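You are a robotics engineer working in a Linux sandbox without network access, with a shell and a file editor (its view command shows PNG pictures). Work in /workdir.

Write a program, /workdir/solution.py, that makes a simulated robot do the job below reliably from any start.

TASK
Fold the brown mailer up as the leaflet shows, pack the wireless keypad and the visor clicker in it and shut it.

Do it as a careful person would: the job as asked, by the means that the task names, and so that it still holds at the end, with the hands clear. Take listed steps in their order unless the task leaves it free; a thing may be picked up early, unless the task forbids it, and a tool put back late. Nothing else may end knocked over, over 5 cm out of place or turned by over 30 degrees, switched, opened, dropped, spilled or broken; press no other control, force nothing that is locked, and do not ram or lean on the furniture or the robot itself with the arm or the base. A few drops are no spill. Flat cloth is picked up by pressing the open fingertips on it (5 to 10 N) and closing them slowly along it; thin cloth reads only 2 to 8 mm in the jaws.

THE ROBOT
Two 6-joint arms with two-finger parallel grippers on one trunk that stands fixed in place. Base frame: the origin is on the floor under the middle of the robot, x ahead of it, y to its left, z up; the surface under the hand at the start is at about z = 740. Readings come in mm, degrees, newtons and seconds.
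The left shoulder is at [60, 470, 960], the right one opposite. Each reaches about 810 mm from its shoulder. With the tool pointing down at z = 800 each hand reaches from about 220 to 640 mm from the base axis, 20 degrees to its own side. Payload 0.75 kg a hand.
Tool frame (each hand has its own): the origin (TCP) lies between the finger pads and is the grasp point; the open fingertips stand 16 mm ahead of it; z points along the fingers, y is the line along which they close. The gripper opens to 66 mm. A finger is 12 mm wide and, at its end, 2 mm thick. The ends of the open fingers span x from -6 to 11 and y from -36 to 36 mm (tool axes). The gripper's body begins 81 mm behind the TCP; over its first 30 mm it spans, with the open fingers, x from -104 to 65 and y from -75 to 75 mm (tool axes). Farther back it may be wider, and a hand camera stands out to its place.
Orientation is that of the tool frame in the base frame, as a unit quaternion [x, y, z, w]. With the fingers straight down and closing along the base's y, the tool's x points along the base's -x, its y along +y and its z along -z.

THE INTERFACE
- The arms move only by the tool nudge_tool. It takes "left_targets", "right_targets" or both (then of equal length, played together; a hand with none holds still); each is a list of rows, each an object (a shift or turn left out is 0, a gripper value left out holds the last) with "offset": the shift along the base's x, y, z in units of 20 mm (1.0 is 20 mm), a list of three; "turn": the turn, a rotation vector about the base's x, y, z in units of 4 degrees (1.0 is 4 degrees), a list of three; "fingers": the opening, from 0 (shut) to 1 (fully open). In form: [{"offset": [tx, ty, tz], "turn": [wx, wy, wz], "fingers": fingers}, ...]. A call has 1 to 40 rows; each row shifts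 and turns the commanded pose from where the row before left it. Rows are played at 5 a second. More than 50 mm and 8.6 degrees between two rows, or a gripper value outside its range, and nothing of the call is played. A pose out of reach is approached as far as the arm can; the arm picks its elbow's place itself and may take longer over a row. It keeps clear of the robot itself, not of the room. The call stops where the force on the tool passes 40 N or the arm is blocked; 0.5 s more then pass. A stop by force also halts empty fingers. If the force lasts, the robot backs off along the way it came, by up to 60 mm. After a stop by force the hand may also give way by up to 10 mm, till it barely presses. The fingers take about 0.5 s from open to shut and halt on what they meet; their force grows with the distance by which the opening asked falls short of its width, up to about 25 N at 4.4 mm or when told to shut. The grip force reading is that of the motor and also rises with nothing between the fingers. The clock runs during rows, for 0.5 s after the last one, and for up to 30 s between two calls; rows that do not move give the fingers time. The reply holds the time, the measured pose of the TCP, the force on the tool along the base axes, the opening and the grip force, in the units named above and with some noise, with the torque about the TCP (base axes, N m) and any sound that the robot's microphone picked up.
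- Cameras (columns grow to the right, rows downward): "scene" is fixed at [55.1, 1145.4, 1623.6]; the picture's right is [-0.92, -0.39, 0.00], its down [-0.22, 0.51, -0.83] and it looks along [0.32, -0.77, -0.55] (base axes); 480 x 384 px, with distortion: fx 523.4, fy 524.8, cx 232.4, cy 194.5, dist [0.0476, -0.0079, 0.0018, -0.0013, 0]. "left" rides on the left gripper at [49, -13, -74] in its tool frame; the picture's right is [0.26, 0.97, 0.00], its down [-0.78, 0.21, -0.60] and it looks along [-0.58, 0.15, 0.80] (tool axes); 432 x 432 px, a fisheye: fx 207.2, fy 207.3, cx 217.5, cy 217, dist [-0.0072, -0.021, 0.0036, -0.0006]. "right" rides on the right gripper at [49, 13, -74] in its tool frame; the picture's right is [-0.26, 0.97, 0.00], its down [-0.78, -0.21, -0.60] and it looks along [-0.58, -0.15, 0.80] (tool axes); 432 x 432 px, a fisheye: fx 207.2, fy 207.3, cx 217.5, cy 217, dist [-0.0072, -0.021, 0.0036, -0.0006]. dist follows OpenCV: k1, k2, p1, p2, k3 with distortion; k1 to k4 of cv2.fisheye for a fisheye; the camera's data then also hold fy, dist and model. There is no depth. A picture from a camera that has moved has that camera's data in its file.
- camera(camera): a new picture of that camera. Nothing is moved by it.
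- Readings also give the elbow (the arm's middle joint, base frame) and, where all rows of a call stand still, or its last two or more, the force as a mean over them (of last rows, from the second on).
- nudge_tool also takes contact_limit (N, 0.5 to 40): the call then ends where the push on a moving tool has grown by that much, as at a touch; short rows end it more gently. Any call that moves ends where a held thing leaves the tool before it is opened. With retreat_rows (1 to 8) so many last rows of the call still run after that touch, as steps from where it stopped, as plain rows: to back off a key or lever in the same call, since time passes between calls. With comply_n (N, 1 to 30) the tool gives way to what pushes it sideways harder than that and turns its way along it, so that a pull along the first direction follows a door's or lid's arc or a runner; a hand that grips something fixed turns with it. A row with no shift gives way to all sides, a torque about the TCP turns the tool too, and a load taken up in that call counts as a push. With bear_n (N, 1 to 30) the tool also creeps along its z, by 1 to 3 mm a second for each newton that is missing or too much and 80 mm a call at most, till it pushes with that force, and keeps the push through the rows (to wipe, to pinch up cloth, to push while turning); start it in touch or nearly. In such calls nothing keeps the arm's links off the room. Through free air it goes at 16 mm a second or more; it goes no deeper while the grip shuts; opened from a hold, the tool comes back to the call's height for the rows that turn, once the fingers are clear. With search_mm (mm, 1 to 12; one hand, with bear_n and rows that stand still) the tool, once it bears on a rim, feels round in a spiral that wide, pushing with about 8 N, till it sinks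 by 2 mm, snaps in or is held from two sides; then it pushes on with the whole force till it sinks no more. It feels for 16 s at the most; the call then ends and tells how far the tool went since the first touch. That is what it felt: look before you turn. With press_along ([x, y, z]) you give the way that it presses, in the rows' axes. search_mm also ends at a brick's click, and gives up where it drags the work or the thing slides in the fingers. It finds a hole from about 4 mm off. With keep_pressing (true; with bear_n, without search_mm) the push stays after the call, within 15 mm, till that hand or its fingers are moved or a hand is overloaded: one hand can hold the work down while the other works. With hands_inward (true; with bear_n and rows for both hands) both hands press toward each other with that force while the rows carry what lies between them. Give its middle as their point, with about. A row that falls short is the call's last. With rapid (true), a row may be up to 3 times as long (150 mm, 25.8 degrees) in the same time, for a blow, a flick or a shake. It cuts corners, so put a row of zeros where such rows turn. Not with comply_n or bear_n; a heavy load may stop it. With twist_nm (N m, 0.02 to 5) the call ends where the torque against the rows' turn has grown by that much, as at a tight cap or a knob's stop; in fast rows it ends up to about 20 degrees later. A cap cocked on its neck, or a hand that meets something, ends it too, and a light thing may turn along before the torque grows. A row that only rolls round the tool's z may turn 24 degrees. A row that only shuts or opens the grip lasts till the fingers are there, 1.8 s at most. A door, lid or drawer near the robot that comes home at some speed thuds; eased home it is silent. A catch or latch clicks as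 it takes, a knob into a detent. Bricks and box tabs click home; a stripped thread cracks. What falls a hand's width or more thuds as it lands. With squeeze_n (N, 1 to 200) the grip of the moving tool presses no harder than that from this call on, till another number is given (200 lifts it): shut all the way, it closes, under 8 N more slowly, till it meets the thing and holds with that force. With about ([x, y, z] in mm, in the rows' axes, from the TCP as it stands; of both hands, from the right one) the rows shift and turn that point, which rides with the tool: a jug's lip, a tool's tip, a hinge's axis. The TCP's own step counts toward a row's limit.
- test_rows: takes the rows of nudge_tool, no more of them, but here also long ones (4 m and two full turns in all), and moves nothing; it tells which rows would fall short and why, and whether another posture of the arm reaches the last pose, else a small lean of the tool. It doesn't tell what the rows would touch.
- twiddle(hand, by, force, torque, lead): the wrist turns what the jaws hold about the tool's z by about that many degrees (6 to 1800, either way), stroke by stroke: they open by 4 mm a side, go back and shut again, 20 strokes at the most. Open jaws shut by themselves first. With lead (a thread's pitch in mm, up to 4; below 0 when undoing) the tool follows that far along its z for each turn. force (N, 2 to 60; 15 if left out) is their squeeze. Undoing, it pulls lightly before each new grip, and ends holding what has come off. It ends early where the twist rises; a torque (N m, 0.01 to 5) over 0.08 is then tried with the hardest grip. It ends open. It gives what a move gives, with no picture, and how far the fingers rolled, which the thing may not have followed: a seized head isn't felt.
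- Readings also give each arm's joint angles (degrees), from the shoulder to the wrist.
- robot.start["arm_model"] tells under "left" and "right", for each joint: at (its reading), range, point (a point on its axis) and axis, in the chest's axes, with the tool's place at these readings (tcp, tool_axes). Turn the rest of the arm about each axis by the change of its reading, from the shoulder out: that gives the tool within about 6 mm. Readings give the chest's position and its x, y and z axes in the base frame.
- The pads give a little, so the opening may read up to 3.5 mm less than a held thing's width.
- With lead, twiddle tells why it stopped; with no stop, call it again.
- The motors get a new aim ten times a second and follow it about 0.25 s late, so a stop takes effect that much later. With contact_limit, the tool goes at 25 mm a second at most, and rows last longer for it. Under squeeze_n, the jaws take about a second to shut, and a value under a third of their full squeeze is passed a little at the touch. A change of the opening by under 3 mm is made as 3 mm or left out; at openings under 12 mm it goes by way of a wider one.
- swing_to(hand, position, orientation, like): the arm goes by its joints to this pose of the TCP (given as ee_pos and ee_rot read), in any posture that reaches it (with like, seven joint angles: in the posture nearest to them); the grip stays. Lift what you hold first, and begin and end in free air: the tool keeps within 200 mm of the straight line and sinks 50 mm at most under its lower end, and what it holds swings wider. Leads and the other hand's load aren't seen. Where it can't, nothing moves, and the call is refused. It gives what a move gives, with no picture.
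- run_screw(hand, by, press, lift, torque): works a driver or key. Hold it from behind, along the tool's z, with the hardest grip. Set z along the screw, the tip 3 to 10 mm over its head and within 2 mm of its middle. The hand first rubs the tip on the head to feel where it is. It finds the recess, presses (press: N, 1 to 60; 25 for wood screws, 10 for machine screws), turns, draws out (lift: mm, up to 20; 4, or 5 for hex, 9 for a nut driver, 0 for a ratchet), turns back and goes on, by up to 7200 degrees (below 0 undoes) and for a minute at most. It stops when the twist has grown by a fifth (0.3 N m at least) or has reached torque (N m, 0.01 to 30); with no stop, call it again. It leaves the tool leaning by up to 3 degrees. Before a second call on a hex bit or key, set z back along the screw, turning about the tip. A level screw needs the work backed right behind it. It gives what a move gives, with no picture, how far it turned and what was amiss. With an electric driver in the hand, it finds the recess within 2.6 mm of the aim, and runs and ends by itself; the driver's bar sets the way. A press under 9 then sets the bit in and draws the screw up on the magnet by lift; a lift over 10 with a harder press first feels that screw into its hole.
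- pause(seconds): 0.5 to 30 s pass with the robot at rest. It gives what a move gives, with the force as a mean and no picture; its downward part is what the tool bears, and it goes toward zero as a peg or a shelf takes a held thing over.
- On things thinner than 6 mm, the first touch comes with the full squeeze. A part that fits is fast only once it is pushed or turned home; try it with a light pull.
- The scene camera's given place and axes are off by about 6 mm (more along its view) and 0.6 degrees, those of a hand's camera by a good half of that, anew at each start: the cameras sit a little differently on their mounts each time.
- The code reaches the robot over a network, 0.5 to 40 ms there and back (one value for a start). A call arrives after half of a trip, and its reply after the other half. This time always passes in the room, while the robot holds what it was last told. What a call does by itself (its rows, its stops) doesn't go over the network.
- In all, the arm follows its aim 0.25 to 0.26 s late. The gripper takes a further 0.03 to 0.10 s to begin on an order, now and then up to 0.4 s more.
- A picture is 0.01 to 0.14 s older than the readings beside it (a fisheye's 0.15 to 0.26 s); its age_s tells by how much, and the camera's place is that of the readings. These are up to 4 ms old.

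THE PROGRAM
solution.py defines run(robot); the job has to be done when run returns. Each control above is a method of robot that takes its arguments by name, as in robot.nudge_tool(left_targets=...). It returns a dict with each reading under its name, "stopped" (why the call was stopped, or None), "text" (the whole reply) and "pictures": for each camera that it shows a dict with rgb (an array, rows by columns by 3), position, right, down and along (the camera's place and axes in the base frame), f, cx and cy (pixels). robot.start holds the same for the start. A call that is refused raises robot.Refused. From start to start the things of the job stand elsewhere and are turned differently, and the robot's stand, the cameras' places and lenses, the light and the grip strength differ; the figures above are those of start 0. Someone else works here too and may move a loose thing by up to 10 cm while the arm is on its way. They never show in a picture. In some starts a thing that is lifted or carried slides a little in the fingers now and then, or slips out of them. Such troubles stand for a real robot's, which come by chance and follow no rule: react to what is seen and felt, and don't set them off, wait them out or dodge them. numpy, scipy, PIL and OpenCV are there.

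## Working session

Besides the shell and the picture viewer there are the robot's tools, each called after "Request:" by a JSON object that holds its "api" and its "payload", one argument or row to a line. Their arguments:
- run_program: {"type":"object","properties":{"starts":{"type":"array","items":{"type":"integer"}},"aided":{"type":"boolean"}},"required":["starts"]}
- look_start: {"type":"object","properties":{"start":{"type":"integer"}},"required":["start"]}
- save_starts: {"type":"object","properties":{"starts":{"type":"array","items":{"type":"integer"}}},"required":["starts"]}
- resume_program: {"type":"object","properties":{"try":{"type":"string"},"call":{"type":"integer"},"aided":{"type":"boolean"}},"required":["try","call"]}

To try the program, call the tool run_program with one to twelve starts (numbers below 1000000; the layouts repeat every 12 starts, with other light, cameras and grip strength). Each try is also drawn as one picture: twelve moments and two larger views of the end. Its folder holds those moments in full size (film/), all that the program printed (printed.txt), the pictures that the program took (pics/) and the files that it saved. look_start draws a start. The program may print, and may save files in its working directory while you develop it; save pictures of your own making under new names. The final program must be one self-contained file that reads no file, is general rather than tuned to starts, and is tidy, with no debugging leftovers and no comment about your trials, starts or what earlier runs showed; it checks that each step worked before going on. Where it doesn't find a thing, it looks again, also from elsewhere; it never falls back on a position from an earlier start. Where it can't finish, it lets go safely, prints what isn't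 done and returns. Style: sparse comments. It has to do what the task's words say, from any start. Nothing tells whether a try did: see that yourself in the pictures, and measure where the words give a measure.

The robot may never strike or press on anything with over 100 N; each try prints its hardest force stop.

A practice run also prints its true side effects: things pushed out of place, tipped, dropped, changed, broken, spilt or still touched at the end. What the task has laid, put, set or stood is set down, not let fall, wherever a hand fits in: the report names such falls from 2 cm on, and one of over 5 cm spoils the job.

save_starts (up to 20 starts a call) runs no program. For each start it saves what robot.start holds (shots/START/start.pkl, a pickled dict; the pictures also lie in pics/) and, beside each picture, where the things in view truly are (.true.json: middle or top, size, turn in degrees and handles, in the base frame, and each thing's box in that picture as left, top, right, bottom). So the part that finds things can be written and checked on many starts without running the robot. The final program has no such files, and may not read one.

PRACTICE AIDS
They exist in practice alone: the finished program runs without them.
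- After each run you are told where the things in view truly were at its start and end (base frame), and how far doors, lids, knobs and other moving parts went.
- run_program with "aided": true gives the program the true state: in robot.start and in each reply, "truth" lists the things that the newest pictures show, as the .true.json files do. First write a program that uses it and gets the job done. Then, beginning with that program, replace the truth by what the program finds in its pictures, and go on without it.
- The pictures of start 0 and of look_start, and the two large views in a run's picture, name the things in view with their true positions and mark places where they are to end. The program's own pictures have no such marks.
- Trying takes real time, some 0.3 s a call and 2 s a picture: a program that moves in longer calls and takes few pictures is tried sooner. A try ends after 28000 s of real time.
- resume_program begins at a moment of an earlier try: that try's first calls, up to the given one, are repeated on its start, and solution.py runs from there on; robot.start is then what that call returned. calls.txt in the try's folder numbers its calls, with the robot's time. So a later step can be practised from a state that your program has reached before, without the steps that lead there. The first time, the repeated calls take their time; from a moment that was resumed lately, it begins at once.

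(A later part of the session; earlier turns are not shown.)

```bash
cd /workdir && cat src/h_touch.py && cat dev/harness.py
```

```text
# ------------------------------------------------------ touching the card
# Strokes are planned in the mailer's frame as if the right hand worked and the left one held.

def finger_tip(R, opening, way):
    """The pad's end of the finger that stands farthest along a way."""
    return TIP + (0, opening / 2 * np.sign(R[:, 1] @ way), 0)


def arc_point(crease, way, angle, r):
    return np.asarray(crease, float) + r * (cos(angle) * np.asarray(way, float) + sin(angle) * UP)


PRE = 9.0


class Folder(World):
    """Holding, dragging, lifting and pushing card."""

    worker, holder = "right", "left"

    def employ(self, hand):
        self.worker, self.holder = hand, OTHER[hand]

    @property
    def frame(self):
        return self.M @ np.diag([SIDE[self.worker], 1, 1, 1])

    def placed(self, T):
        return self.frame @ T @ np.diag([1, SIDE[self.worker], 1, 1])

    def planned(self, T):
        return inv(self.frame) @ T @ np.diag([1, SIDE[self.worker], 1, 1])

    def named(self, name):
        side, _, rest = name.partition(" ")
        return OTHER[side] + " " + rest if rest and self.worker == "left" else name

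    def mirrored(self, angles):
        return {self.named(name): angle for name, angle in angles.items()}

    def rate(self, hand, steps, opening=0.0, touch=(), room=None):
        """The least clearance along steps of (pose, crease angles); the fingers may meet the touched panels."""
        arm, room, worst = self.hands[hand], room or self.room(hand), FAR
        touch = [self.named(name) for name in touch]
        for T, angles in steps:
            q = arm.solve(self.placed(T), 3)
            if q is None:
                return -np.inf
            parts, frames = arm_parts(arm, q, opening), self.frames(**self.mirrored(angles))
            worst = min(worst, room(parts), gap_to(parts[:2], card_points(frames, touch)) + 3,
                        gap_to(parts[2:], card_points(frames)) - 3, q[4], 1.5 * (163 - q[2]), 3 * (q[2] - 17))
        return worst

    def choose(self, hand, options, plan, opening=0.0, touch=(), enough=14.0):
        """The first option whose plan leaves enough room, or else the roomiest."""
        room, best, most = self.room(hand), None, -2.0
        for option in options:
            gap = self.rate(hand, plan(option), opening, touch, room)
            if gap > most:
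                best, most = option, gap
            if gap >= enough:
                break
        if best is None:
            raise Trouble(f"the {hand} hand has no room")
        print('choose', hand, best, round(most, 1))  # DEV
        return best

    def reach(self, hand, T, back, opening=0.0):
        """Brings a hand exactly to a pose, from a little way back."""
        H = self.hands
        if H[hand].opening != opening:
            if H.grip(hand, opening) > opening + 1.7 and not opening:
                raise Trouble(f"the {hand} hand has caught something")
        self.travel(hand, H.joint_path(hand, [self.placed(shifted(T, back))])[0])
        H.move(hand, self.placed(T), 8)
        H.settle(hand)

    def go(self, hand, poses, step=8.0, forces=None, openings=None):
        """Moves through poses, with a force exerted and an opening at each."""
        H, path, extras = self.hands, [], [np.r_[self.hands[hand].push, self.hands[hand].opening]]
        for i, T in enumerate(poses):
            line = H.line(hand, self.placed(T), step, path[-1] if path else None)
            path += line
            extra = np.r_[self.frame[:3, :3] @ (np.zeros(3) if forces is None else forces[i]),
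                          H[hand].opening if openings is None else openings[i]]
            extras += list(np.linspace(extras[-1], extra, len(line) + 1)[1:])
        extras = np.array(extras[1:])
        return H.follow(hand, path, 1, pushes=extras[:, :3], openings=extras[:, 3])

    def insist(self, hand, way, most=14.0):
        """Makes up for the arm's give in a push along a way."""
        arm, extra, way = self.hands[hand], 0.0, self.frame[:3, :3] @ way
        T = arm.target
        for _ in range(5):
            miss = (at(T, TIP) - at(arm.T, TIP)) @ way
            if miss < 0.7 or extra >= most:
                break
            extra = min(extra + miss, most)
            self.hands.follow(hand, [shifted(T, extra * way)], 1)
        print('insist', round(extra, 1), round(miss, 1))  # DEV

    def hold(self, hand, point, R, newtons=20):
        self.reach(hand, tip_against(point + 5 * UP, -UP, R), 30 * UP)
        if not self.hands.touch(hand):
            raise Trouble(f"the {hand} hand does not feel the card")
        self.hands.press(hand, newtons)

    def let_go(self, hand):
        self.hands.press(hand, 0)
        self.hands.move(hand, shifted(self.hands[hand].target, 25 * UP), 8)

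    def park(self, hand):
        self.travel(hand, PARK)

    def drag(self, target, points, leans):
        """Slides the flat blank with a fingertip of each hand."""
        H = self.hands
        for h in HANDS:
            self.hold(h, points[h], leans[h], 10)
        start = {h: H[h].target for h in HANDS}
        grips = {h: at(inv(self.M) @ start[h], TIP) for h in HANDS}
        n = int(max(norm(at(target, p) - at(self.M, p)) for p in grips.values()) / 6) + 2
        H.run({h: H.joint_path(h, [tip_at(at(between(self.M, target, (i + 1) / n), grips[h]), start[h][:3, :3])
                                   for i in range(n)]) for h in HANDS}, 2)
        self.M = target
        for h in HANDS:
            H.press(h, 0)
        H.run({h: H.joint_path(h, H.line(h, shifted(H[h].target, 25 * UP), 8)) for h in HANDS})

    def fingertip(self, hand, way):
        T = self.planned(self.hands[hand].T)
        return at(T, finger_tip(T[:3, :3], self.hands[hand].opening, way))

    def hook(self, hand, crease, way, length, top, stance, clear=30):
        """Lifts a flap off the table by the friction of a finger's pad on its edge, and lets it go again."""
        H, way = self.hands, np.asarray(way, float)
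        self.reach(hand, hook_pose(crease, way, stance, 0, length + 3, 7), 35 * UP, 66.0)
        if not H.touch(hand):
            raise Trouble(f"the {hand} hand does not feel the table")
        z = self.fingertip(hand, way)[2]
        print('touch', self.fingertip(hand, way))  # DEV
        self.go(hand, [hook_pose(crease, way, stance, 0, r, z) for r in (length + 1, length - 2)], 2, [-6 * UP - 3 * way, -6 * UP - (PRE + 4) * way])
        print('in', self.fingertip(hand, way), inv(self.M)[:3,:3] @ H[hand].force)  # DEV
        angles = np.r_[0, 1.5, 3, np.linspace(6, top, 8)]
        self.go(hand, [hook_pose(crease, way, stance, a, length - 2, z) for a in angles], 6,
                [arc_point(0, way, a, -PRE) + arc_point(0, way, a + 90, a / 18) for a in angles])
        p = self.fingertip(hand, way) - crease; print('up', p, np.hypot(p @ way, p[2]))  # DEV
        self.go(hand, [hook_pose(crease, way, stance, top, length + 7, z), hook_pose(crease, way, stance, clear, length + 26, z)])


FINGERS = surface([(Solid(*FINGER.slices, step=2.0), T) for _, T in hand_parts(np.eye(4), 0)[:2]])


def behind(angles, name, xy, R):
    """The pose in which the shut fingers, their tip at a place of the blank, meet a panel's outer face."""
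    F = unfold(np.eye(4), angles)[name]
    T = tip_at(at(F, (*xy, 0)), R)
    P = at(inv(F) @ T, FINGERS)
    return shifted(T, -F[:3, 2] * P[depth_in(PANELS[name][3], P[:, :2]) > 0, 2].max(initial=0))


def behind_edge(angle, length, pitch, depth):
    """The angle and radius of a fingertip whose face, at a pitch, bears on a flap's edge."""
    slant = min(angle + pitch, 90)
    r, lag = length - 3 - depth * sin(slant), depth * cos(slant) + CARD / 2
    return angle - heading((r, lag)), np.hypot(r, lag)


def shove_pose(crease, way, stance, angle, length, pitch=14.0, depth=14.0, opening=66.0):
    """The open hand with its outer finger behind a flap's edge."""
    return hook_pose(crease, way, stance, *behind_edge(angle, length, pitch, depth), CARD / 2, pitch, opening)


def hook_pose(crease, way, stance, angle, r, z=0.0, pitch=None, opening=66.0):
    """The open hand with its outer fingertip on an arc round a crease. A stance is a lean along the crease and a roll."""
    sideways, roll = stance
    pitch = 9 + 0.35 * min(angle, 32) if pitch is None else pitch
    R = turn(np.cross(UP, way) * pitch) @ turn(np.multiply(way, sideways)) @ lean(0, heading(np.negative(way)), roll)
    return tip_at(arc_point(crease, way, angle, r) + z * UP, R, finger_tip(R, opening, way))


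# The back wall's angle: the fork's slope against it, its slant toward the lid and how far its roll trails.
FORK = np.array([(0, 30, 0, 0), (10, 30, 0, 9), (20, 27, 0, 6), (40, 20, 8, 5), (60, 10, 14, 5), (70, 3, 18, 2),
                 (85, -6, 21, 0), (105, -8, 22, 3), (112, -8, 23, 7), (132, -13, 28, 33)], float)


def fork_pose(angle, opening=66.0, x=74.0, r=45.0):
    """The right hand, coming from the side, with one finger under the back wall."""
    slope, slant, trail = [np.interp(angle, FORK[:, 0], column) for column in FORK.T[1:]]
    along, face, across = [arc_point(0, (0, 1, 0), angle + a, 1) for a in (0, 90, 90 - trail)]
    R = aim(-cos(slope) * (sin(slant) * along + (cos(slant), 0, 0)) - sin(slope) * face, across)
    return tip_at(r * along - CARD / 2 * face + (x, HALF_Y, CARD / 2), R, finger_tip(R, opening, -face))


def side_angles(rise, top, inner, hand="right"):
    return {hand + " outer": rise, hand + " top": top, hand + " inner": inner}


# The side wall's three creases, the tool's tilt, and the room left behind the outer wall.
RAISE = np.array([(0, 2, 10, 30), (15, 6, 25, 30), (45, 6, 25, 33), (70, 6, 25, 36), (90, 6, 25, 40)], float)
CURL = np.array([(50, 2, 18, 48), (90, 4, 22, 45), (91, 14, 32, 42), (90, 45, 35, 38), (75, 70, 35, 34), (55, 100, 35, 32)], float)
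ROLL = np.array([(45, 50, 20, 14, 40), (65, 60, 30, 14, 22), (82, 65, 35, 14, 6), (90, 70, 40, 14, 1), (90, 80, 50, 12, 0),
                 (90, 85, 65, 8, 0), (90, 88, 79, 4, 0), (90, 90, 90, 0, 0)], float)


def curl_pose(rise, top, inner, tilt, r=None, slant=0.0, roll=90.0, y=0.0):
    """The shut hand with its leading finger on the inner wall: on its face at a radius, or else behind its edge."""
    F, R = unfold(np.eye(4), side_angles(rise, top, inner))["right inner"], rot(1, tilt) @ rot(0, slant) @ lean(0, 180, roll)
    out = R[:, 1] * np.sign(R[0, 1])
    if r:
        lead = at(F, (156.3 + r, y, 0))
    else:
        lead = arc_point(at(F, (156.3, y, CARD / 2)), (1, 0, 0), *behind_edge(rise + top + inner, 58.7, tilt - 21, 13))
    lead += out * 2 * (out @ F[:3, 2] < 0)
    lead[2] = max(lead[2], 5)
    return tip_at(lead, R)


def roll_pose(rise, top, inner, tilt, slack, slant=12.0, y=-8.0):
    """The pose and opening with one finger on the inner wall and the other behind the outer one."""
    T, F = curl_pose(rise, top, inner, tilt, 40, slant, -90, y), unfold(np.eye(4), side_angles(rise, 0, 0))["right outer"]
    out = T[:3, 1] * np.sign(T[0, 1])
    opening = np.clip((F[:3, 3] - at(T, TIP)) @ F[:3, 2] / min(out @ F[:3, 2], -0.01) + slack, 0, 64)
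    return shifted(T, out * opening / 2), opening


def ear_press_pose(back, R, r=40.0):
    """The shut fingers lying across the sloping edge of the far back ear."""
    edge = at(unfold(np.eye(4), {"back": back, "left back ear": 88})["left back ear"], (-85 - r, 132 - 0.625 * r, CARD / 2))
    return tip_at(edge + 5.5 * UP, R, TIP - (0, 0, 12))
# ---- dev harness
import os, pickle, threading, time, sys
np.set_printoptions(precision=1, suppress=True, linewidth=200)
ODDS = 5
class Spy:
    """wraps the robot: watchdog, call count, truth, picture log"""
    def __init__(s, robot):
        s.r = robot; s.start = robot.start; s.Refused = robot.Refused; s.n = 0; s.base = 0; s.truth = {}; s.t = time.time(); s.log = []; s.last = robot.start
        s.note(robot.start)
        def dog():
            while True:
                time.sleep(5)
                if time.time() - s.t > 240: print('WATCHDOG', flush=True); os._exit(3)
        threading.Thread(target=dog, daemon=True).start()
    def note(s, r):
        for t in r.get('truth', []) or []: s.truth[t['name'].replace('brown mailer ', '')] = dict(t, call=s.n)
    def __getattr__(s, name):
        def f(**kw):
            r = getattr(s.r, name)(**kw); s.n += 1; s.t = time.time(); s.note(r)
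            if name != 'camera' and name != 'test_rows':
                s.last = r
                odd = [l for l in r['text'].split('\n') if l.split(':')[0].replace(' ', '_') not in KNOWN and 'joints allow' not in l and 'stops so far' not in l]
                if odd: print(f'  [{s.n}] ODD', '; '.join(odd)[:170]); s.odd = s.__dict__.get('odd', 0) + 1; assert s.odd < ODDS, 'too odd'
            return r
        return f
    def M(s):
        m = s.truth['brown mailer']; return on_table(*m['centre'][:2], m['yaw'])
    def angles(s):
        return {SHORT(k): t['now'] for k, t in s.truth.items() if 'now' in t}
    def brief(s):
        m = s.truth['brown mailer']
        now = {'box': f"{m['centre'][0]:.0f},{m['centre'][1]:.0f},{m['yaw']:.0f}", **{ABBR(SHORT(k)): round(t['now']) for k, t in sorted(s.truth.items()) if 'now' in t}}
        old = s.__dict__.get('shown', {}); s.shown = now
        return (f"TILT {m['tilt']} " if m.get('tilt') else '') + ' '.join(f'{k}={v}' for k, v in now.items() if v != old.get(k, 0))
def SHORT(k): return k.replace(' wall top', ' top').replace(' wall', '').replace('lid wing', 'wing').replace(' flap', '')
def ABBR(k): return k.replace('left ', 'L').replace('right ', 'R').replace('front ear', 'fe').replace('back ear', 'be')
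KNOWN = {'time', 'chest_position', 'chest_axes'} | {h + '_' + k for h in HANDS for k in ('ee_pos', 'ee_rot', 'ft_force', 'moment', 'grip_width', 'finger_force', 'joint_angles', 'elbow', 'mean_force')}
def dump_arms(H): return {h: dict(H[h].__dict__) for h in HANDS}
def load_arms(H, d):
    for h in HANDS: H[h].__dict__.update({k: v for k, v in d[h].items() if k != 'lag' or v[0, 1] > -1.5})

def truth_state(R, fresh=6):
    """pose from all listed panel middles, and the angles"""
    ang = R.angles(); M0 = R.M(); t0 = R.truth['brown mailer']['call']; rows = []
    F = unfold(np.eye(4), ang)
    for k, t in R.truth.items():
        n = SHORT(k)
        if n in PANELS and t['call'] >= t0 - 2 and abs(ang.get(n, 0)) < 3 and n not in ('tuck',) and 'wing' not in n:
            o = PANELS[n][3]; rows.append((at(F[n], [*(o.min(0) + o.max(0)) / 2, 1.5]), t['centre']))
    return M0, ang
def snap(R, W, tag, cams=('scene', 'left', 'right'), fit=True):
    from PIL import Image
    H = W.hands; V = [H.look(c) for c in cams]
    for c, v in zip(cams, V): Image.fromarray(v.rgb).save(f's_{R.n:03d}_{tag}_{c}.png')
    W.angles.update(R.angles()); M = G55 @ R.M(); note = ''
    pickle.dump(dict(views=[(v.camera, v.lens, v.T) for v in V], M=M, angles=dict(W.angles), truth=R.truth, arms=dump_arms(H)), open(f'd_{R.n:03d}_{tag}.pkl', 'wb'))
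    if fit:
        W.M, _, share = fit_mailer([v for v in V if v.camera != 'scene'], M, W.angles, reaches=(6, 3, 2)); D = inv(M) @ W.M
        note = f'| fit {D[:2,3]} {heading(D[:,0]):.1f} {share:.2f}' if norm(D[:2,3]) > 4.5 else ''
    print(f'[{R.n}] {tag}:', R.brief(), note)
    assert not STRICT or R.truth['brown mailer'].get('tilt', 0) < 25 and norm((M - W.M)[:3, 3]) < 12, 'box lost'
STRICT = True
G55 = on_table(311.5, 5.5, -84.7) @ inv(on_table(315, 5, -84))
def state(W, h, tip=TIP):
    a = W.hands[h]; Mi = inv(W.frame)
    return f"{h[0]} tip {at(Mi @ a.T, tip)} aim {at(Mi @ a.target, tip)} F {Mi[:3,:3] @ a.force} w {a.width}"
def mark(R, W, name, **kw):
    n = R.n + R.base
    pickle.dump(dict(arms=dump_arms(W.hands), n=n, world={k: v for k, v in W.__dict__.items() if k not in ('hands', 'obstacles')}, truth=R.truth, **kw), open(f'mark_{name}.pkl', 'wb')); print(f'MARK {name} call {n}')
def resume(robot, path, cls=None):
    R = Spy(robot); H = Hands(R); C = pickle.load(open(path, 'rb')); load_arms(H, C['arms']); R.base = C['n']
    R.truth = {**{k: dict(t, call=-9) for k, t in C.get('truth', {}).items()}, **R.truth}
    W = (cls or World)(H); W.__dict__.update(C.get('world', {}))
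    if 'place' in C: W.M = on_table(*C['place'])
    return R, H, W
```

Request:
{"api": "resume_program", "payload": {
  "try": "038_start55",
  "call": 307,
  "aided": true
}}

```text
start 55: the program ran to its end; ended at 786 s after 237 calls; force stops 0; side effects: none; picture: runs/047_start55/film.png
truly, at the start (base frame, mm): brown mailer middle [315.0, 5.0, 741.0], turned -84.0 degrees; wireless keypad middle [530.0, -281.0, 749.0], turned -144.0 degrees; brown mailer inside top [319.0, 5.0, 743.0], turned -84.0 degrees; visor clicker middle [429.0, 254.0, 748.0], turned 108.0 degrees; brown mailer right back ear middle [411.0, -96.0, 741.0], turned to 0.0 degrees (shut 90.0, open 0.0); brown mailer right wall top middle [330.0, -148.0, 741.0], turned to 0.0 degrees (shut 90.0, open 0.0); brown mailer right inner wall middle [333.0, -181.0, 741.0], turned to 0.0 degrees (shut 90.0, open 0.0); brown mailer right outer wall middle [327.0, -114.0, 741.0], turned to -0.0 degrees (shut 90.0, open 0.0); brown mailer right lid wing middle [497.0, -77.0, 741.0], turned to 0.0 degrees (shut 90.0, open 0.0); brown mailer right front ear middle [240.0, -113.0, 741.0], turned to -0.0 degrees (shut 90.0, open 0.0); brown mailer back wall middle [401.0, 13.0, 741.0], turned to -0.0 degrees (shut 90.0, open 0.0); brown mailer lid middle [486.0, 22.0, 741.0], turned to -0.0 degrees (shut 90.0, open 0.0); brown mailer front wall middle [228.0, -4.0, 741.0], turned to 0.0 degrees (shut 90.0, open 0.0); brown mailer left outer wall middle [303.0, 123.0, 741.0], turned to -0.0 degrees (shut 90.0, open 0.0); brown mailer left front ear middle [219.0, 105.0, 741.0], turned to -0.0 degrees (shut 90.0, open 0.0); brown mailer left wall top middle [300.0, 157.0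, 741.0], turned to 0.0 degrees (shut 90.0, open 0.0)
truly, at the end (base frame, mm): brown mailer middle [388.0, -31.0, 741.0], turned -90.0 degrees; wireless keypad middle [344.0, -420.0, 749.0], turned -144.0 degrees; brown mailer inside top [392.0, -31.0, 743.0], turned -90.0 degrees; visor clicker middle [429.0, 254.0, 748.0], turned 108.0 degrees; brown mailer right lid wing middle [473.0, -131.0, 854.0], turned to -1.1 degrees (shut 90.0, open 0.0); brown mailer right wall top middle [387.0, -157.0, 793.0], turned to 40.8 degrees (shut 90.0, open 0.0); brown mailer right inner wall middle [387.0, -129.0, 807.0], turned to 67.0 degrees (shut 90.0, open 0.0); brown mailer left lid wing middle [474.0, 68.0, 854.0], turned to -0.0 degrees (shut 90.0, open 0.0); brown mailer right outer wall middle [387.0, -138.0, 766.0], turned to 51.7 degrees (shut 90.0, open 0.0); brown mailer right back ear middle [426.0, -118.0, 776.0], turned to 85.2 degrees (shut 90.0, open 0.0); brown mailer tuck flap middle [494.0, -32.0, 933.0], turned to -0.0 degrees (shut 90.0, open 0.0); mailer leaflet middle [659.0, 360.0, 873.0], turned -89.0 degrees; brown mailer left inner wall middle [389.0, 155.0, 742.0], turned to -0.1 degrees (shut 90.0, open 0.0); brown mailer right front ear middle [353.0, -117.0, 773.0], turned to 87.8 degrees (shut 90.0, open 0.0); brown mailer lid middle [473.0, -31.0, 854.0], turned to -1.1 degrees (shut 90.0, open 0.0); brown mailer left wall top middle [389.0, 122.0, 742.0], turned to 0.4 degrees (shut 90.0, open 0.0)
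truly, parts that move: brown mailer right back ear turns from 90 (shut) to 0 (open) degrees: 0 at the start, 0 to 143.9 on the way, 85.2 at the end; brown mailer right wall top turns from 90 (shut) to 0 (open) degrees: 0 at the start, -1.6 to 71.2 on the way, 40.8 at the end; brown mailer right inner wall turns from 90 (shut) to 0 (open) degrees: 0 at the start, 0 to 112.1 on the way, 67 at the end; brown mailer right outer wall turns from 90 (shut) to 0 (open) degrees: -0 at the start, -0 to 91.9 on the way, 51.7 at the end; brown mailer right lid wing turns from 90 (shut) to 0 (open) degrees: 0 at the start, -1.3 to 0 on the way, -1.1 at the end; brown mailer right front ear turns from 90 (shut) to 0 (open) degrees: -0 at the start, -77.5 to 150.9 on the way, 87.8 at the end; brown mailer back wall turns from 90 (shut) to 0 (open) degrees: -0 at the start, -0 to 92.5 on the way, 76 at the end; brown mailer lid turns from 90 (shut) to 0 (open) degrees: -0 at the start, -1.2 to -0 on the way, -1.1 at the end
[13] held: box=380,-36,-91 back=74 front=85 Lfe=-8 Ltop=1 lid=-1 Rbe=6 Rfe=-8 Rwing=-1 Rtop=1 
[21] over: box=380,-35,-91 front=161 Lfe=-78 Ltop=0 Rfe=-78 
[25] front: front=96 Lfe=-44 Rfe=-44 
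[54] ear: box=381,-34,-91 back=66 Lbe=84 
[67] ear: front=91 Lfe=83 
[93] ear: box=383,-35,-91 back=65 Lbe=83 Rbe=85 
  [94] ODD right hand out of reach, approached as far as the arm can: row 11 (row 11: the arm would meet the robot's body; short by 9.0 mm and 1.0 degrees)
  [95] ODD right hand out of reach, approached as far as the arm can: row 2 (row 2: the arm would meet the robot's body; short by 4.0 mm and 0.0 degrees)
[102] ear: front=85 Rfe=90 
MARK ears call 409
touch [218.    1.9   1.3]
in [214.    1.    1.9] [19.6 -5.   7.1]
up [32.9  4.1 54.3] 63.50177385123527
[119] hooked: box=384,-34,-90 Rinner=16 Rtop=-2 
r tip [ 68.    3.7 104.9] aim [ 68.6  -0.  105.3] F [ 4.2 -5.3  2.4] w 0.0
[130] raise: lid=0 Rbe=88 Rinner=30 Router=87 Rtop=8 
[134] raised: Rbe=85 Rinner=19 Router=47 Rtop=1 
r tip [81.9  1.4 82.3] aim [84.2 -0.  82. ] F [ 5.3 -4.6  2.2] w 0.0
[145] c1: Rbe=90 Rinner=22 Router=90 Rtop=5 
r tip [75.   1.4 78.3] aim [77.2 -0.  79. ] F [ 6.9 -3.8  7.9] w 0.0
[149] c2: Rbe=95 Rfe=110 Rinner=37 Router=92 Rtop=16 
r tip [69.2  1.2 68.1] aim [69.  -0.  71.3] F [ 4.4 -2.8  6.6] w 0.0
[153] c3: Rbe=100 Rfe=101 Rinner=38 Router=91 Rtop=56 
r tip [80.7  0.9 69.4] aim [83.5 -0.  65.7] F [-3.6  3.4  3.7] w 0.0
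[157] c4: Rbe=85 Rfe=90 Rinner=37 Router=80 Rtop=61 
r tip [88.4  0.9 68.3] aim [102.   -0.   53.1] F [-7.5 -0.7 29.7] w 0.0
[161] c5: back=66 Rbe=81 Rinner=33 Router=72 Rtop=66 
[165] curl: Rbe=80 Rinner=27 Router=70 Rtop=71 
[169] curled: box=384,-34,-89 back=67 Rbe=74 Rinner=19 Router=52 Rtop=41 
[176] free: box=385,-35,-89 Router=51 
MARK curled call 483
[191] upright: box=386,-35,-90 back=92 Lbe=81 Rbe=88 
r tip [67.   1.9 52.4] aim [67.4 -8.  46.5] F [10.8 -4.1  6.8] w 49.3
[205] u3: box=389,-33,-90 Lbe=83 Rbe=89 Rinner=42 Router=83 Rtop=69 
r tip [73.6 -6.2 33.3] aim [75.1 -8.  26.9] F [ 3.9 -3.2  3.1] w 30.2
[209] u5: box=388,-31,-90 back=91 Lbe=84 lid=-1 Rfe=89 Rinner=82 Router=87 Rtop=67 
r tip [82.9 -8.  26.7] aim [85.  -8.  22.3] F [ 1.9 -3.3  1.5] w 9.8
[213] u7: box=387,-31,-90 Lbe=85 Rinner=112 Router=90 Rtop=68 
8.1
[217] pinch:  
[221] pinch2:  
[225] open: box=388,-31,-90 back=92 Rinner=94 Router=89 Rtop=66 
[229] left: Lbe=84 Rinner=89 
[237] end: back=76 Rbe=85 Rfe=88 Rinner=67 Router=52 Rtop=41 
MARK side call 544
```

```bash
cd /workdir && cat dev/sheet.py && python3 dev/sheet.py 47 's_2(05|09|13|21|25|29)_.*_(right|left)' 4 && echo ok
```

```text
import sys,glob,re
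from PIL import Image,ImageDraw
# usage: sheet.py run pattern cols [crop x0 y0 x1 y1] [scale]
run=glob.glob(f'/workdir/runs/{int(sys.argv[1]):03d}_*');run=sorted(run)
if ':' in sys.argv[2]: st,pat=sys.argv[2].split(':');run=[r for r in run if r.endswith('start'+st)]
else: pat=sys.argv[2]
fs=[f for f in sorted(glob.glob(run[0]+'/s_*.png')) if re.search(pat,f.split('/')[-1])]
cols=int(sys.argv[3]);crop=[int(a) for a in sys.argv[4:8]];sc=float(sys.argv[8]) if len(sys.argv)>8 else 1
ims=[]
for f in fs:
    im=Image.open(f)
    if crop and 'scene' in f: im=im.crop(crop)
    if 'scene' in f or not crop: im=im.resize((int(im.width*sc),int(im.height*sc)),Image.BICUBIC)
    ImageDraw.Draw(im).text((3,3),f.split('/')[-1][2:-4],fill=(255,255,0));ims.append(im)
w=max(i.width for i in ims);h=max(i.height for i in ims)
S=Image.new('RGB',(w*min(cols,len(ims)),h*((len(ims)+cols-1)//cols)))
for k,i in enumerate(ims): S.paste(i,(w*(k%cols),h*(k//cols)))
S.save('/workdir/v/s.png');print(len(ims),S.size)
12 (1728, 1296)
ok
```

View /workdir/v/s.png

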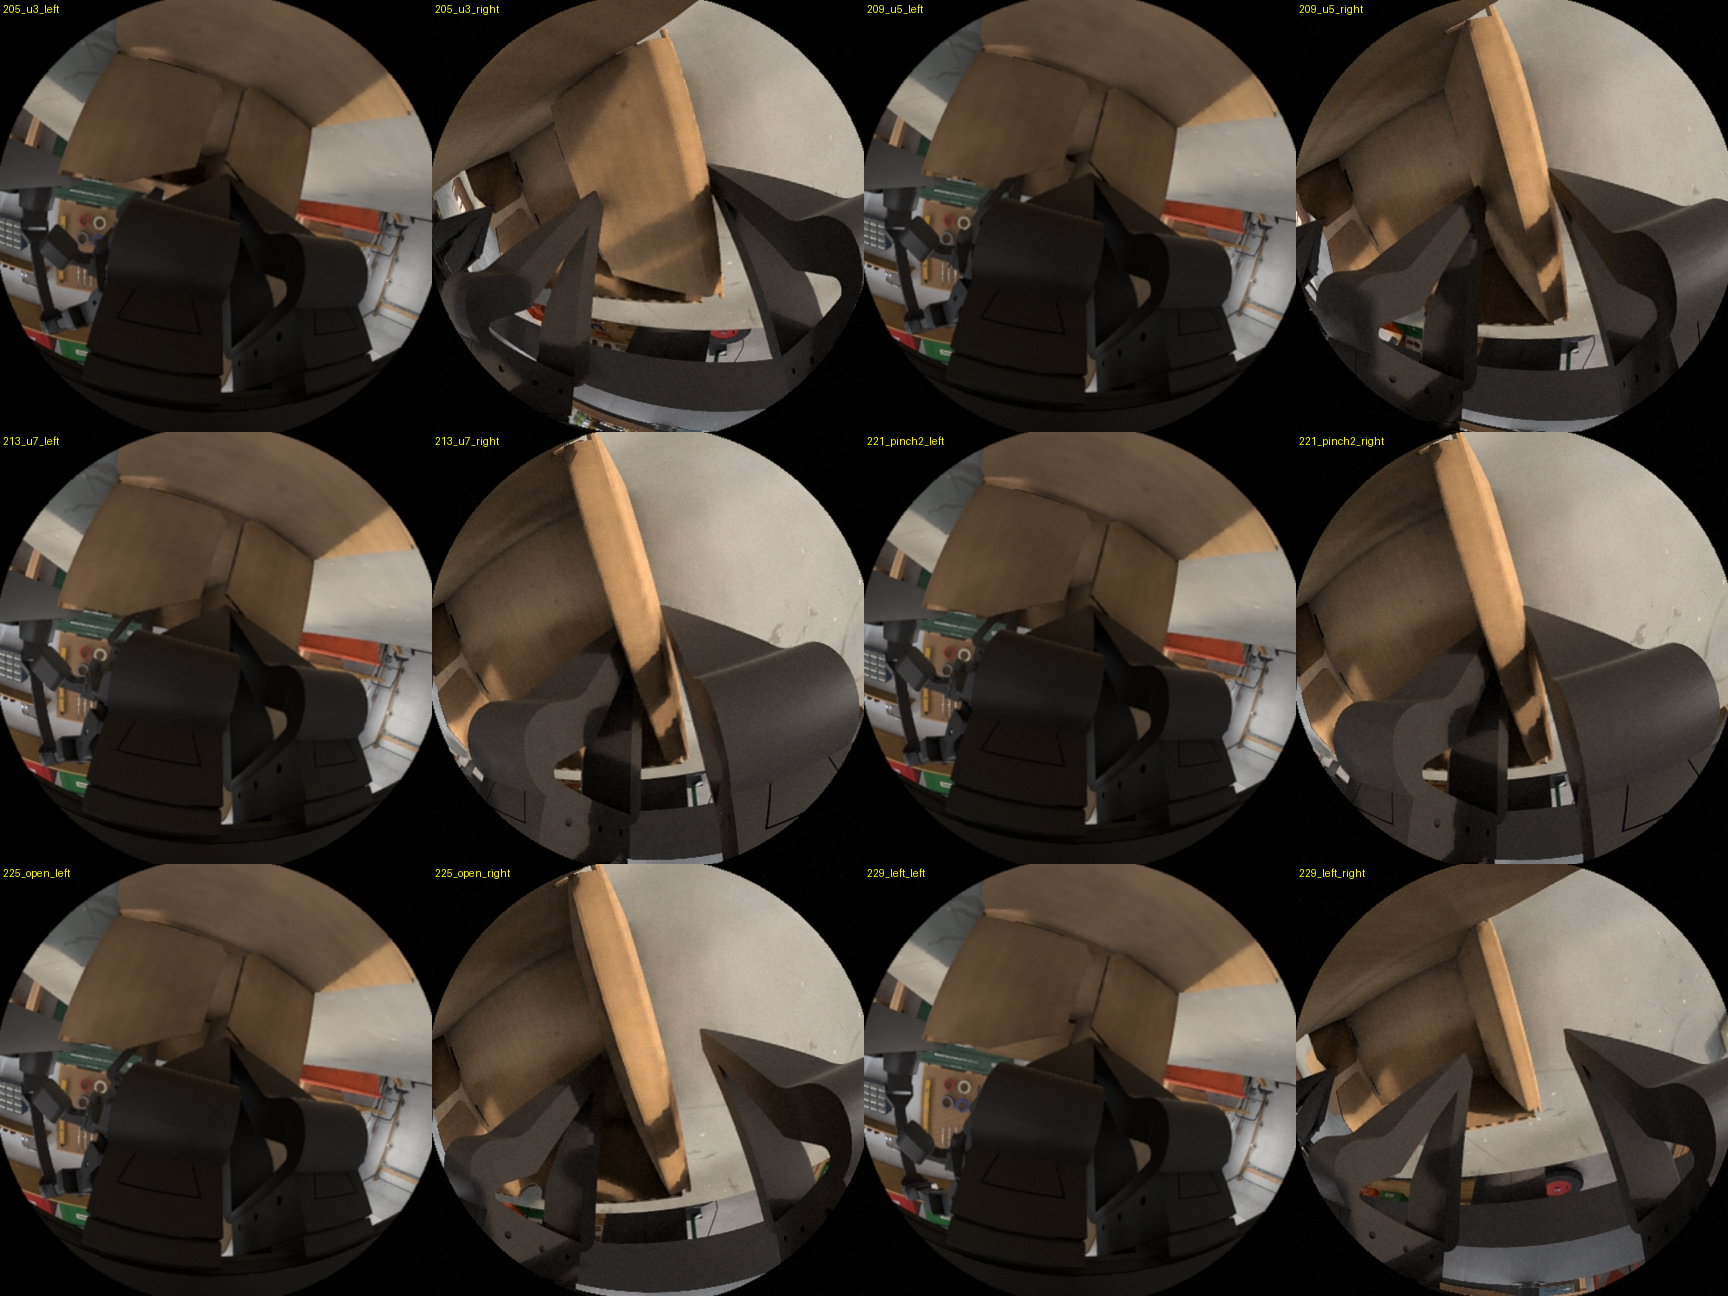

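```bash
cd /workdir && cat src/d_arms.py src/g_world.py
```

```text
# ---------------------------------------------------------------- the arms

STIFFNESS = np.array([2.8, 3.9, 5, 3, 3, 3])  # N m per degree
SAG = np.array([[0, 0.29, 0, 0.8, 0, 0], [0, 0.13, 0, 0.42, 0, 0]])  # degrees per N m of weight, each way


class Arm:
    """One arm: its calibration, the pose that it is told and the lag of its joints."""

    SPREAD = np.array([3, 3, 3, 4, 4, 4, 8, 8, 6, 3.5, 3.5, 8, 0.35, 0.35, 0.35])

    def __init__(self, hand, reply):
        self.hand = hand
        self.error = np.zeros(15)  # joint zeros, shift of the foot, camera mount
        self.lag = np.array([[-0.22, -0.1, -0.55, -0.05, -0.35, -0.25], [0.06, 0.8, 0.0, 0.2, 0.2, 0.15]])
        self.way = np.zeros(6)
        self.push = np.zeros(3)  # the force that the fingertips are to exert
        self.opening = 66.0
        self.update(reply)
        self.told = self.read
        self.goal = self.q

    def update(self, reply):
        h = self.hand
        self.read = pose(reply[h + "_ee_pos"], Rotation.from_quat(reply[h + "_ee_rot"]).as_matrix())
        self.angles = np.delete(np.array(reply[h + "_joint angles"], float), 2)
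        self.width = reply[h + "_grip_width"]
        self.force = np.array(reply.get(h + "_mean force", reply[h + "_ft_force"]), float)

    def corrected(self, read, angles, error):
        nominal, true = forward(self.hand, angles), forward(self.hand, angles + error[:6])
        return pose(read[:3, 3] + (true - nominal)[:3, 3] + error[6:9], true[:3, :3] @ nominal[:3, :3].T @ read[:3, :3])

    @property
    def T(self):
        return self.corrected(self.read, self.angles, self.error)

    @property
    def q(self):
        found = self.postures(self.T)
        return min(found, key=lambda q: np.abs(q - self.angles).sum()) if found else self.angles

    @property
    def target(self):
        return self.pose_at(self.goal)

    def pose_at(self, q):
        return shifted(forward(self.hand, q + self.error[:6]), self.error[6:9])

    def postures(self, T):
        return [q - self.error[:6] for q in postures(self.hand, shifted(T, -self.error[6:9]))]

    def solve(self, T, margin=2.0):
        """The joint readings for a true pose, with the wrist bent down and clear of its singularity."""
        for q in self.postures(T)[:1]:
            if q[4] > 8 + margin and np.all(q > Q_LOW + margin) and np.all(q < Q_HIGH - margin):
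                return q
        return None

    def lead(self, q, way):
        T, points, axes = chain(self.hand, q)
        masses = ((0.9, 1, points[1:3].mean(0)), (0.8, 2, points[3]), (0.2, 3, points[4]), (0.8, 5, at(T, (0, 0, -110))))
        weight = sum(9.81e-3 * kg * np.cross(points - p, axes)[:, 2] * (np.arange(6) <= last) for kg, last, p in masses)
        lag = self.lag + SAG * weight
        load = np.cross(axes, at(T, TIP) - points) @ self.push / 1000 / STIFFNESS
        told = q + load + np.where(way == 0, lag.mean(0), np.where(way < 0, lag[0], lag[1]))
        return forward(self.hand, np.clip(told, Q_LOW + 0.5, Q_HIGH - 0.5))


def rows_between(A, B):
    return int(max(norm(B[:3, 3] - A[:3, 3]) / 48, norm(turn_of(B @ inv(A))) / 8.3)) + 1


class Hands:
    """Moves both arms in true coordinates."""

    def __init__(self, robot):
        self.robot, self.reply = robot, robot.start
        self.arms = {h: Arm(h, robot.start) for h in HANDS}

    def __getitem__(self, hand):
        return self.arms[hand]

    def take(self, reply):
        self.reply = reply
        for arm in self.arms.values():
            arm.update(reply)

    def swing(self, hand, q):
        arm = self[hand]
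        T = arm.lead(q, np.zeros(6))
        self.take(self.robot.swing_to(hand=hand, position=T[:3, 3].tolist(), like=np.insert(q, 2, 0).tolist(),
                                      orientation=Rotation.from_matrix(T[:3, :3]).as_quat().tolist()))
        arm.told, arm.goal, arm.way = T, q, np.zeros(6)

    def send(self, told, still=0, openings=None, **options):
        """Plays lists of commanded poses. Returns whether they ran to their end."""
        count = max(map(len, told.values()))
        rows = {h: [] for h in told}
        now = {h: self[h].told for h in told}
        for i in range(count):
            to = {h: path[min(i, len(path) - 1)] for h, path in told.items()}
            n = max(rows_between(now[h], to[h]) for h in told)
            for h in told:
                self[h].opening = self[h].opening if openings is None else float(openings[i])
                rows[h] += n * [{"offset": ((to[h] - now[h])[:3, 3] / (20 * n)).tolist(),
                                 "turn": (turn_of(to[h] @ inv(now[h])) / (4 * n)).tolist(),
                                 "fingers": self[h].opening / 66}]
            now = to
        for h in told:
            rows[h] += still * [{"fingers": self[h].opening / 66}]
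        for i in range(0, len(rows[h]), 40):
            self.take(self.robot.nudge_tool(**{h + "_targets": r[i:i + 40] for h, r in rows.items()}, **options))
            if self.reply["stopped"] or "out of reach" in self.reply["text"]:
                self.interrupted(told)
                return False
        for h in told:
            self[h].told = now[h]
        return True

    def interrupted(self, hands):
        for h in hands:
            arm = self[h]
            arm.told, arm.goal, arm.way, arm.push = arm.read, arm.q, np.zeros(6), np.zeros(3)

    def run(self, paths, still=0, pushes=None, **options):
        """Follows lists of joint readings, leading each joint by its friction. Pushes are forces along the way."""
        told = {}
        for h, path in paths.items():
            arm, told[h] = self[h], []
            last = arm.goal
            for i, q in enumerate(path):
                arm.push = arm.push if pushes is None else pushes[i]
                moved = np.abs(q - last) > 0.08
                arm.way = np.where(moved, np.sign(q - last), arm.way)
                last = np.where(moved, q, last)
                told[h].append(arm.lead(q, arm.way))
            arm.goal = path[-1]
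        return self.send(told, still, **options)

    def joint_path(self, hand, poses):
        path = [self[hand].solve(T, 0.5) for T in poses]
        if any(q is None for q in path):
            raise Trouble(f"the {hand} arm cannot reach")
        return path

    def line(self, hand, T, step=15.0, start=None):
        A = self[hand].target if start is None else start
        n = int(max(norm((T - A)[:3, 3]) / step, norm(turn_of(T @ inv(A))) / min(6.0, step))) + 1
        return [between(A, T, (i + 1) / n) for i in range(n)]

    def follow(self, hand, poses, still=0, **options):
        return self.run({hand: self.joint_path(hand, poses)}, still, **options)

    def move(self, hand, T, step=15.0, still=0, **options):
        return self.follow(hand, self.line(hand, T, step), still, **options)

    def arc(self, hand, q, start=None):
        start = self[hand].goal if start is None else start
        n = int(np.max(np.abs(q - start) * (1.8, 1.8, 1.8, 1, 1, 1)) / 7) + 1
        return [start + (q - start) * (i + 1) / n for i in range(n)]

    def settle(self, hand, within=1.0, tries=5):
        """Works the friction out of a hand that is in free air."""
        arm = self[hand]
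        for _ in range(tries):
            if norm(at(arm.T, (0, 0, 16)) - at(arm.target, (0, 0, 16))) < within:
                break
            miss = arm.goal - arm.q
            for j in np.flatnonzero(arm.way):
                k = int(arm.way[j] > 0)
                arm.lag[k, j] += np.clip(0.8 * miss[j], -0.7, 0.7) * (j not in (3, 5))
            arm.way = np.where(np.abs(miss) > (0.05, 0.06, 0.07, 0.3, 0.15, 0.5), np.sign(miss), 0)
            self.send({hand: [arm.lead(arm.goal, arm.way)]}, 1)
        arm.way = np.zeros(6)
        self.send({hand: [arm.lead(arm.goal, arm.way)]})
        return norm((arm.T - arm.target)[:3, 3])

    def touch(self, hand, way=-UP, most=16):
        """Creeps on till the fingertips are held back. Returns whether they were."""
        arm, start = self[hand], self[hand].target
        for step in range(2, most + 1, 2):
            self.follow(hand, [shifted(start, step * way)])
            if (at(arm.target, TIP) - at(arm.T, TIP)) @ way > 2.8:
                return True
        return False

    def press(self, hand, newtons):
        """Bears down where the hand is now."""
        arm = self[hand]
        arm.goal, arm.way, arm.push = arm.q, np.array([0, np.sign(newtons), 0, 0, 0, 0]), -newtons * UP
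        self.send({hand: [between(arm.told, arm.lead(arm.goal, arm.way), t) for t in (0.5, 1)]}, 1)

    def grip(self, hand, opening, **options):
        self[hand].opening = opening
        self.send({hand: [self[hand].told]}, 3, **options)
        return self[hand].width

    def look(self, camera):
        view = View(self.robot.camera(camera=camera)["pictures"][camera])
        view.camera = camera
        if camera in HANDS:
            arm = self[camera]
            view.read, view.angles = arm.read, arm.angles
            view.T = self.camera_pose(view, arm.error)
        return view

    def camera_pose(self, view, error):
        tool = self[view.camera].corrected(view.read, view.angles, error)
        return tool @ inv(view.read) @ view.given @ small(error[9:])


# ---------------------------------------------------- moving in free air

PLATE_X, PLATE_Z = 188.0, 850.0
PARK = np.array([25, 5, 95, 0, 75, 25.0])


class World:
    """What is known of the table top, and ways through it."""

    def __init__(self, hands):
        self.hands = hands
        self.M, self.angles = None, {}
        self.obstacles = {}

    def frames(self, **more):
        return unfold(self.M, {**self.angles, **more})

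    def room(self, hand, other=None):
        """A function that gives the clearance of a posture from the furniture and the other arm."""
        arm, mate = self.hands[hand], self.hands[OTHER[hand]]
        fixed = list(self.obstacles.values()) + (arm_parts(mate, mate.goal) if other is None else other)
        points = surface(fixed)

        def clearance(parts):
            P = surface(parts)
            plate = np.maximum(P[:, 0] - PLATE_X, P[:, 2] - PLATE_Z).min()
            return min(plate, surface(parts[2:])[:, 2].min() - TABLE, gap_to(parts, points), gap_to(fixed, P))

        return clearance

    def travel(self, hand, q, margin=14.0):
        """Goes to a posture through free air, by way of other postures if need be."""
        arm, room, card = self.hands[hand], self.room(hand), card_points(self.frames())

        def clearance(q):
            parts = arm_parts(arm, q)
            return min(room(parts), gap_to(parts, card), surface(parts[:2])[:, 2].min() - TABLE)

        def free(a, b):
            n = int(np.abs((b - a) * (9, 9, 7, 3, 4, 2)).sum() / 14) + 1
            for t in sorted(np.arange(1, n + 1) / n, key=lambda t: (t * 8) % 1):
                p = a + t * (b - a)
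                need = min([margin] + [gap - 2 + 0.2 * np.abs((p - end) * (9, 9, 7, 3, 4, 2)).sum() for end, gap in ends])
                if clearance(p) < need:
                    return False
            return True

        def near(q):
            T = arm.pose_at(q)
            way = rng.uniform(0, 90) * UP - rng.uniform(0, 70) * T[:3, 2] + rng.normal(0, 25, 3) * (tries > 6)
            return arm.solve(shifted(T, way))

        start, rng = arm.goal, np.random.default_rng(0)
        ends = [(end, clearance(end)) for end in (start, q)]
        forth, back, route = [[start]], [[q]], [q] if free(start, q) else None
        for tries in range(120):
            if route:
                break
            mine, theirs = (forth, back) if tries % 2 == 0 else (back, forth)
            branch = mine[rng.integers(len(mine))]
            via = near(branch[-1])
            if via is not None and tries > 12 and rng.random() < 0.4:
                via += rng.random() * (PARK - via) * (1, 1, 1, 1, 1, 0)
            if via is not None and free(branch[-1], via):
                mine.append(branch + [via])
                link = next((other for other in theirs if free(via, other[-1])), None)
                if link:
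                    route = (mine[-1] + link[::-1] if mine is forth else link + mine[-1][::-1])[1:]
        if not route:
            raise Trouble(f"the {hand} hand finds no free way")
        path = [p for a, b in zip([start] + route, route) for p in self.hands.arc(hand, b, a)]
        return self.hands.run({hand: path})
```

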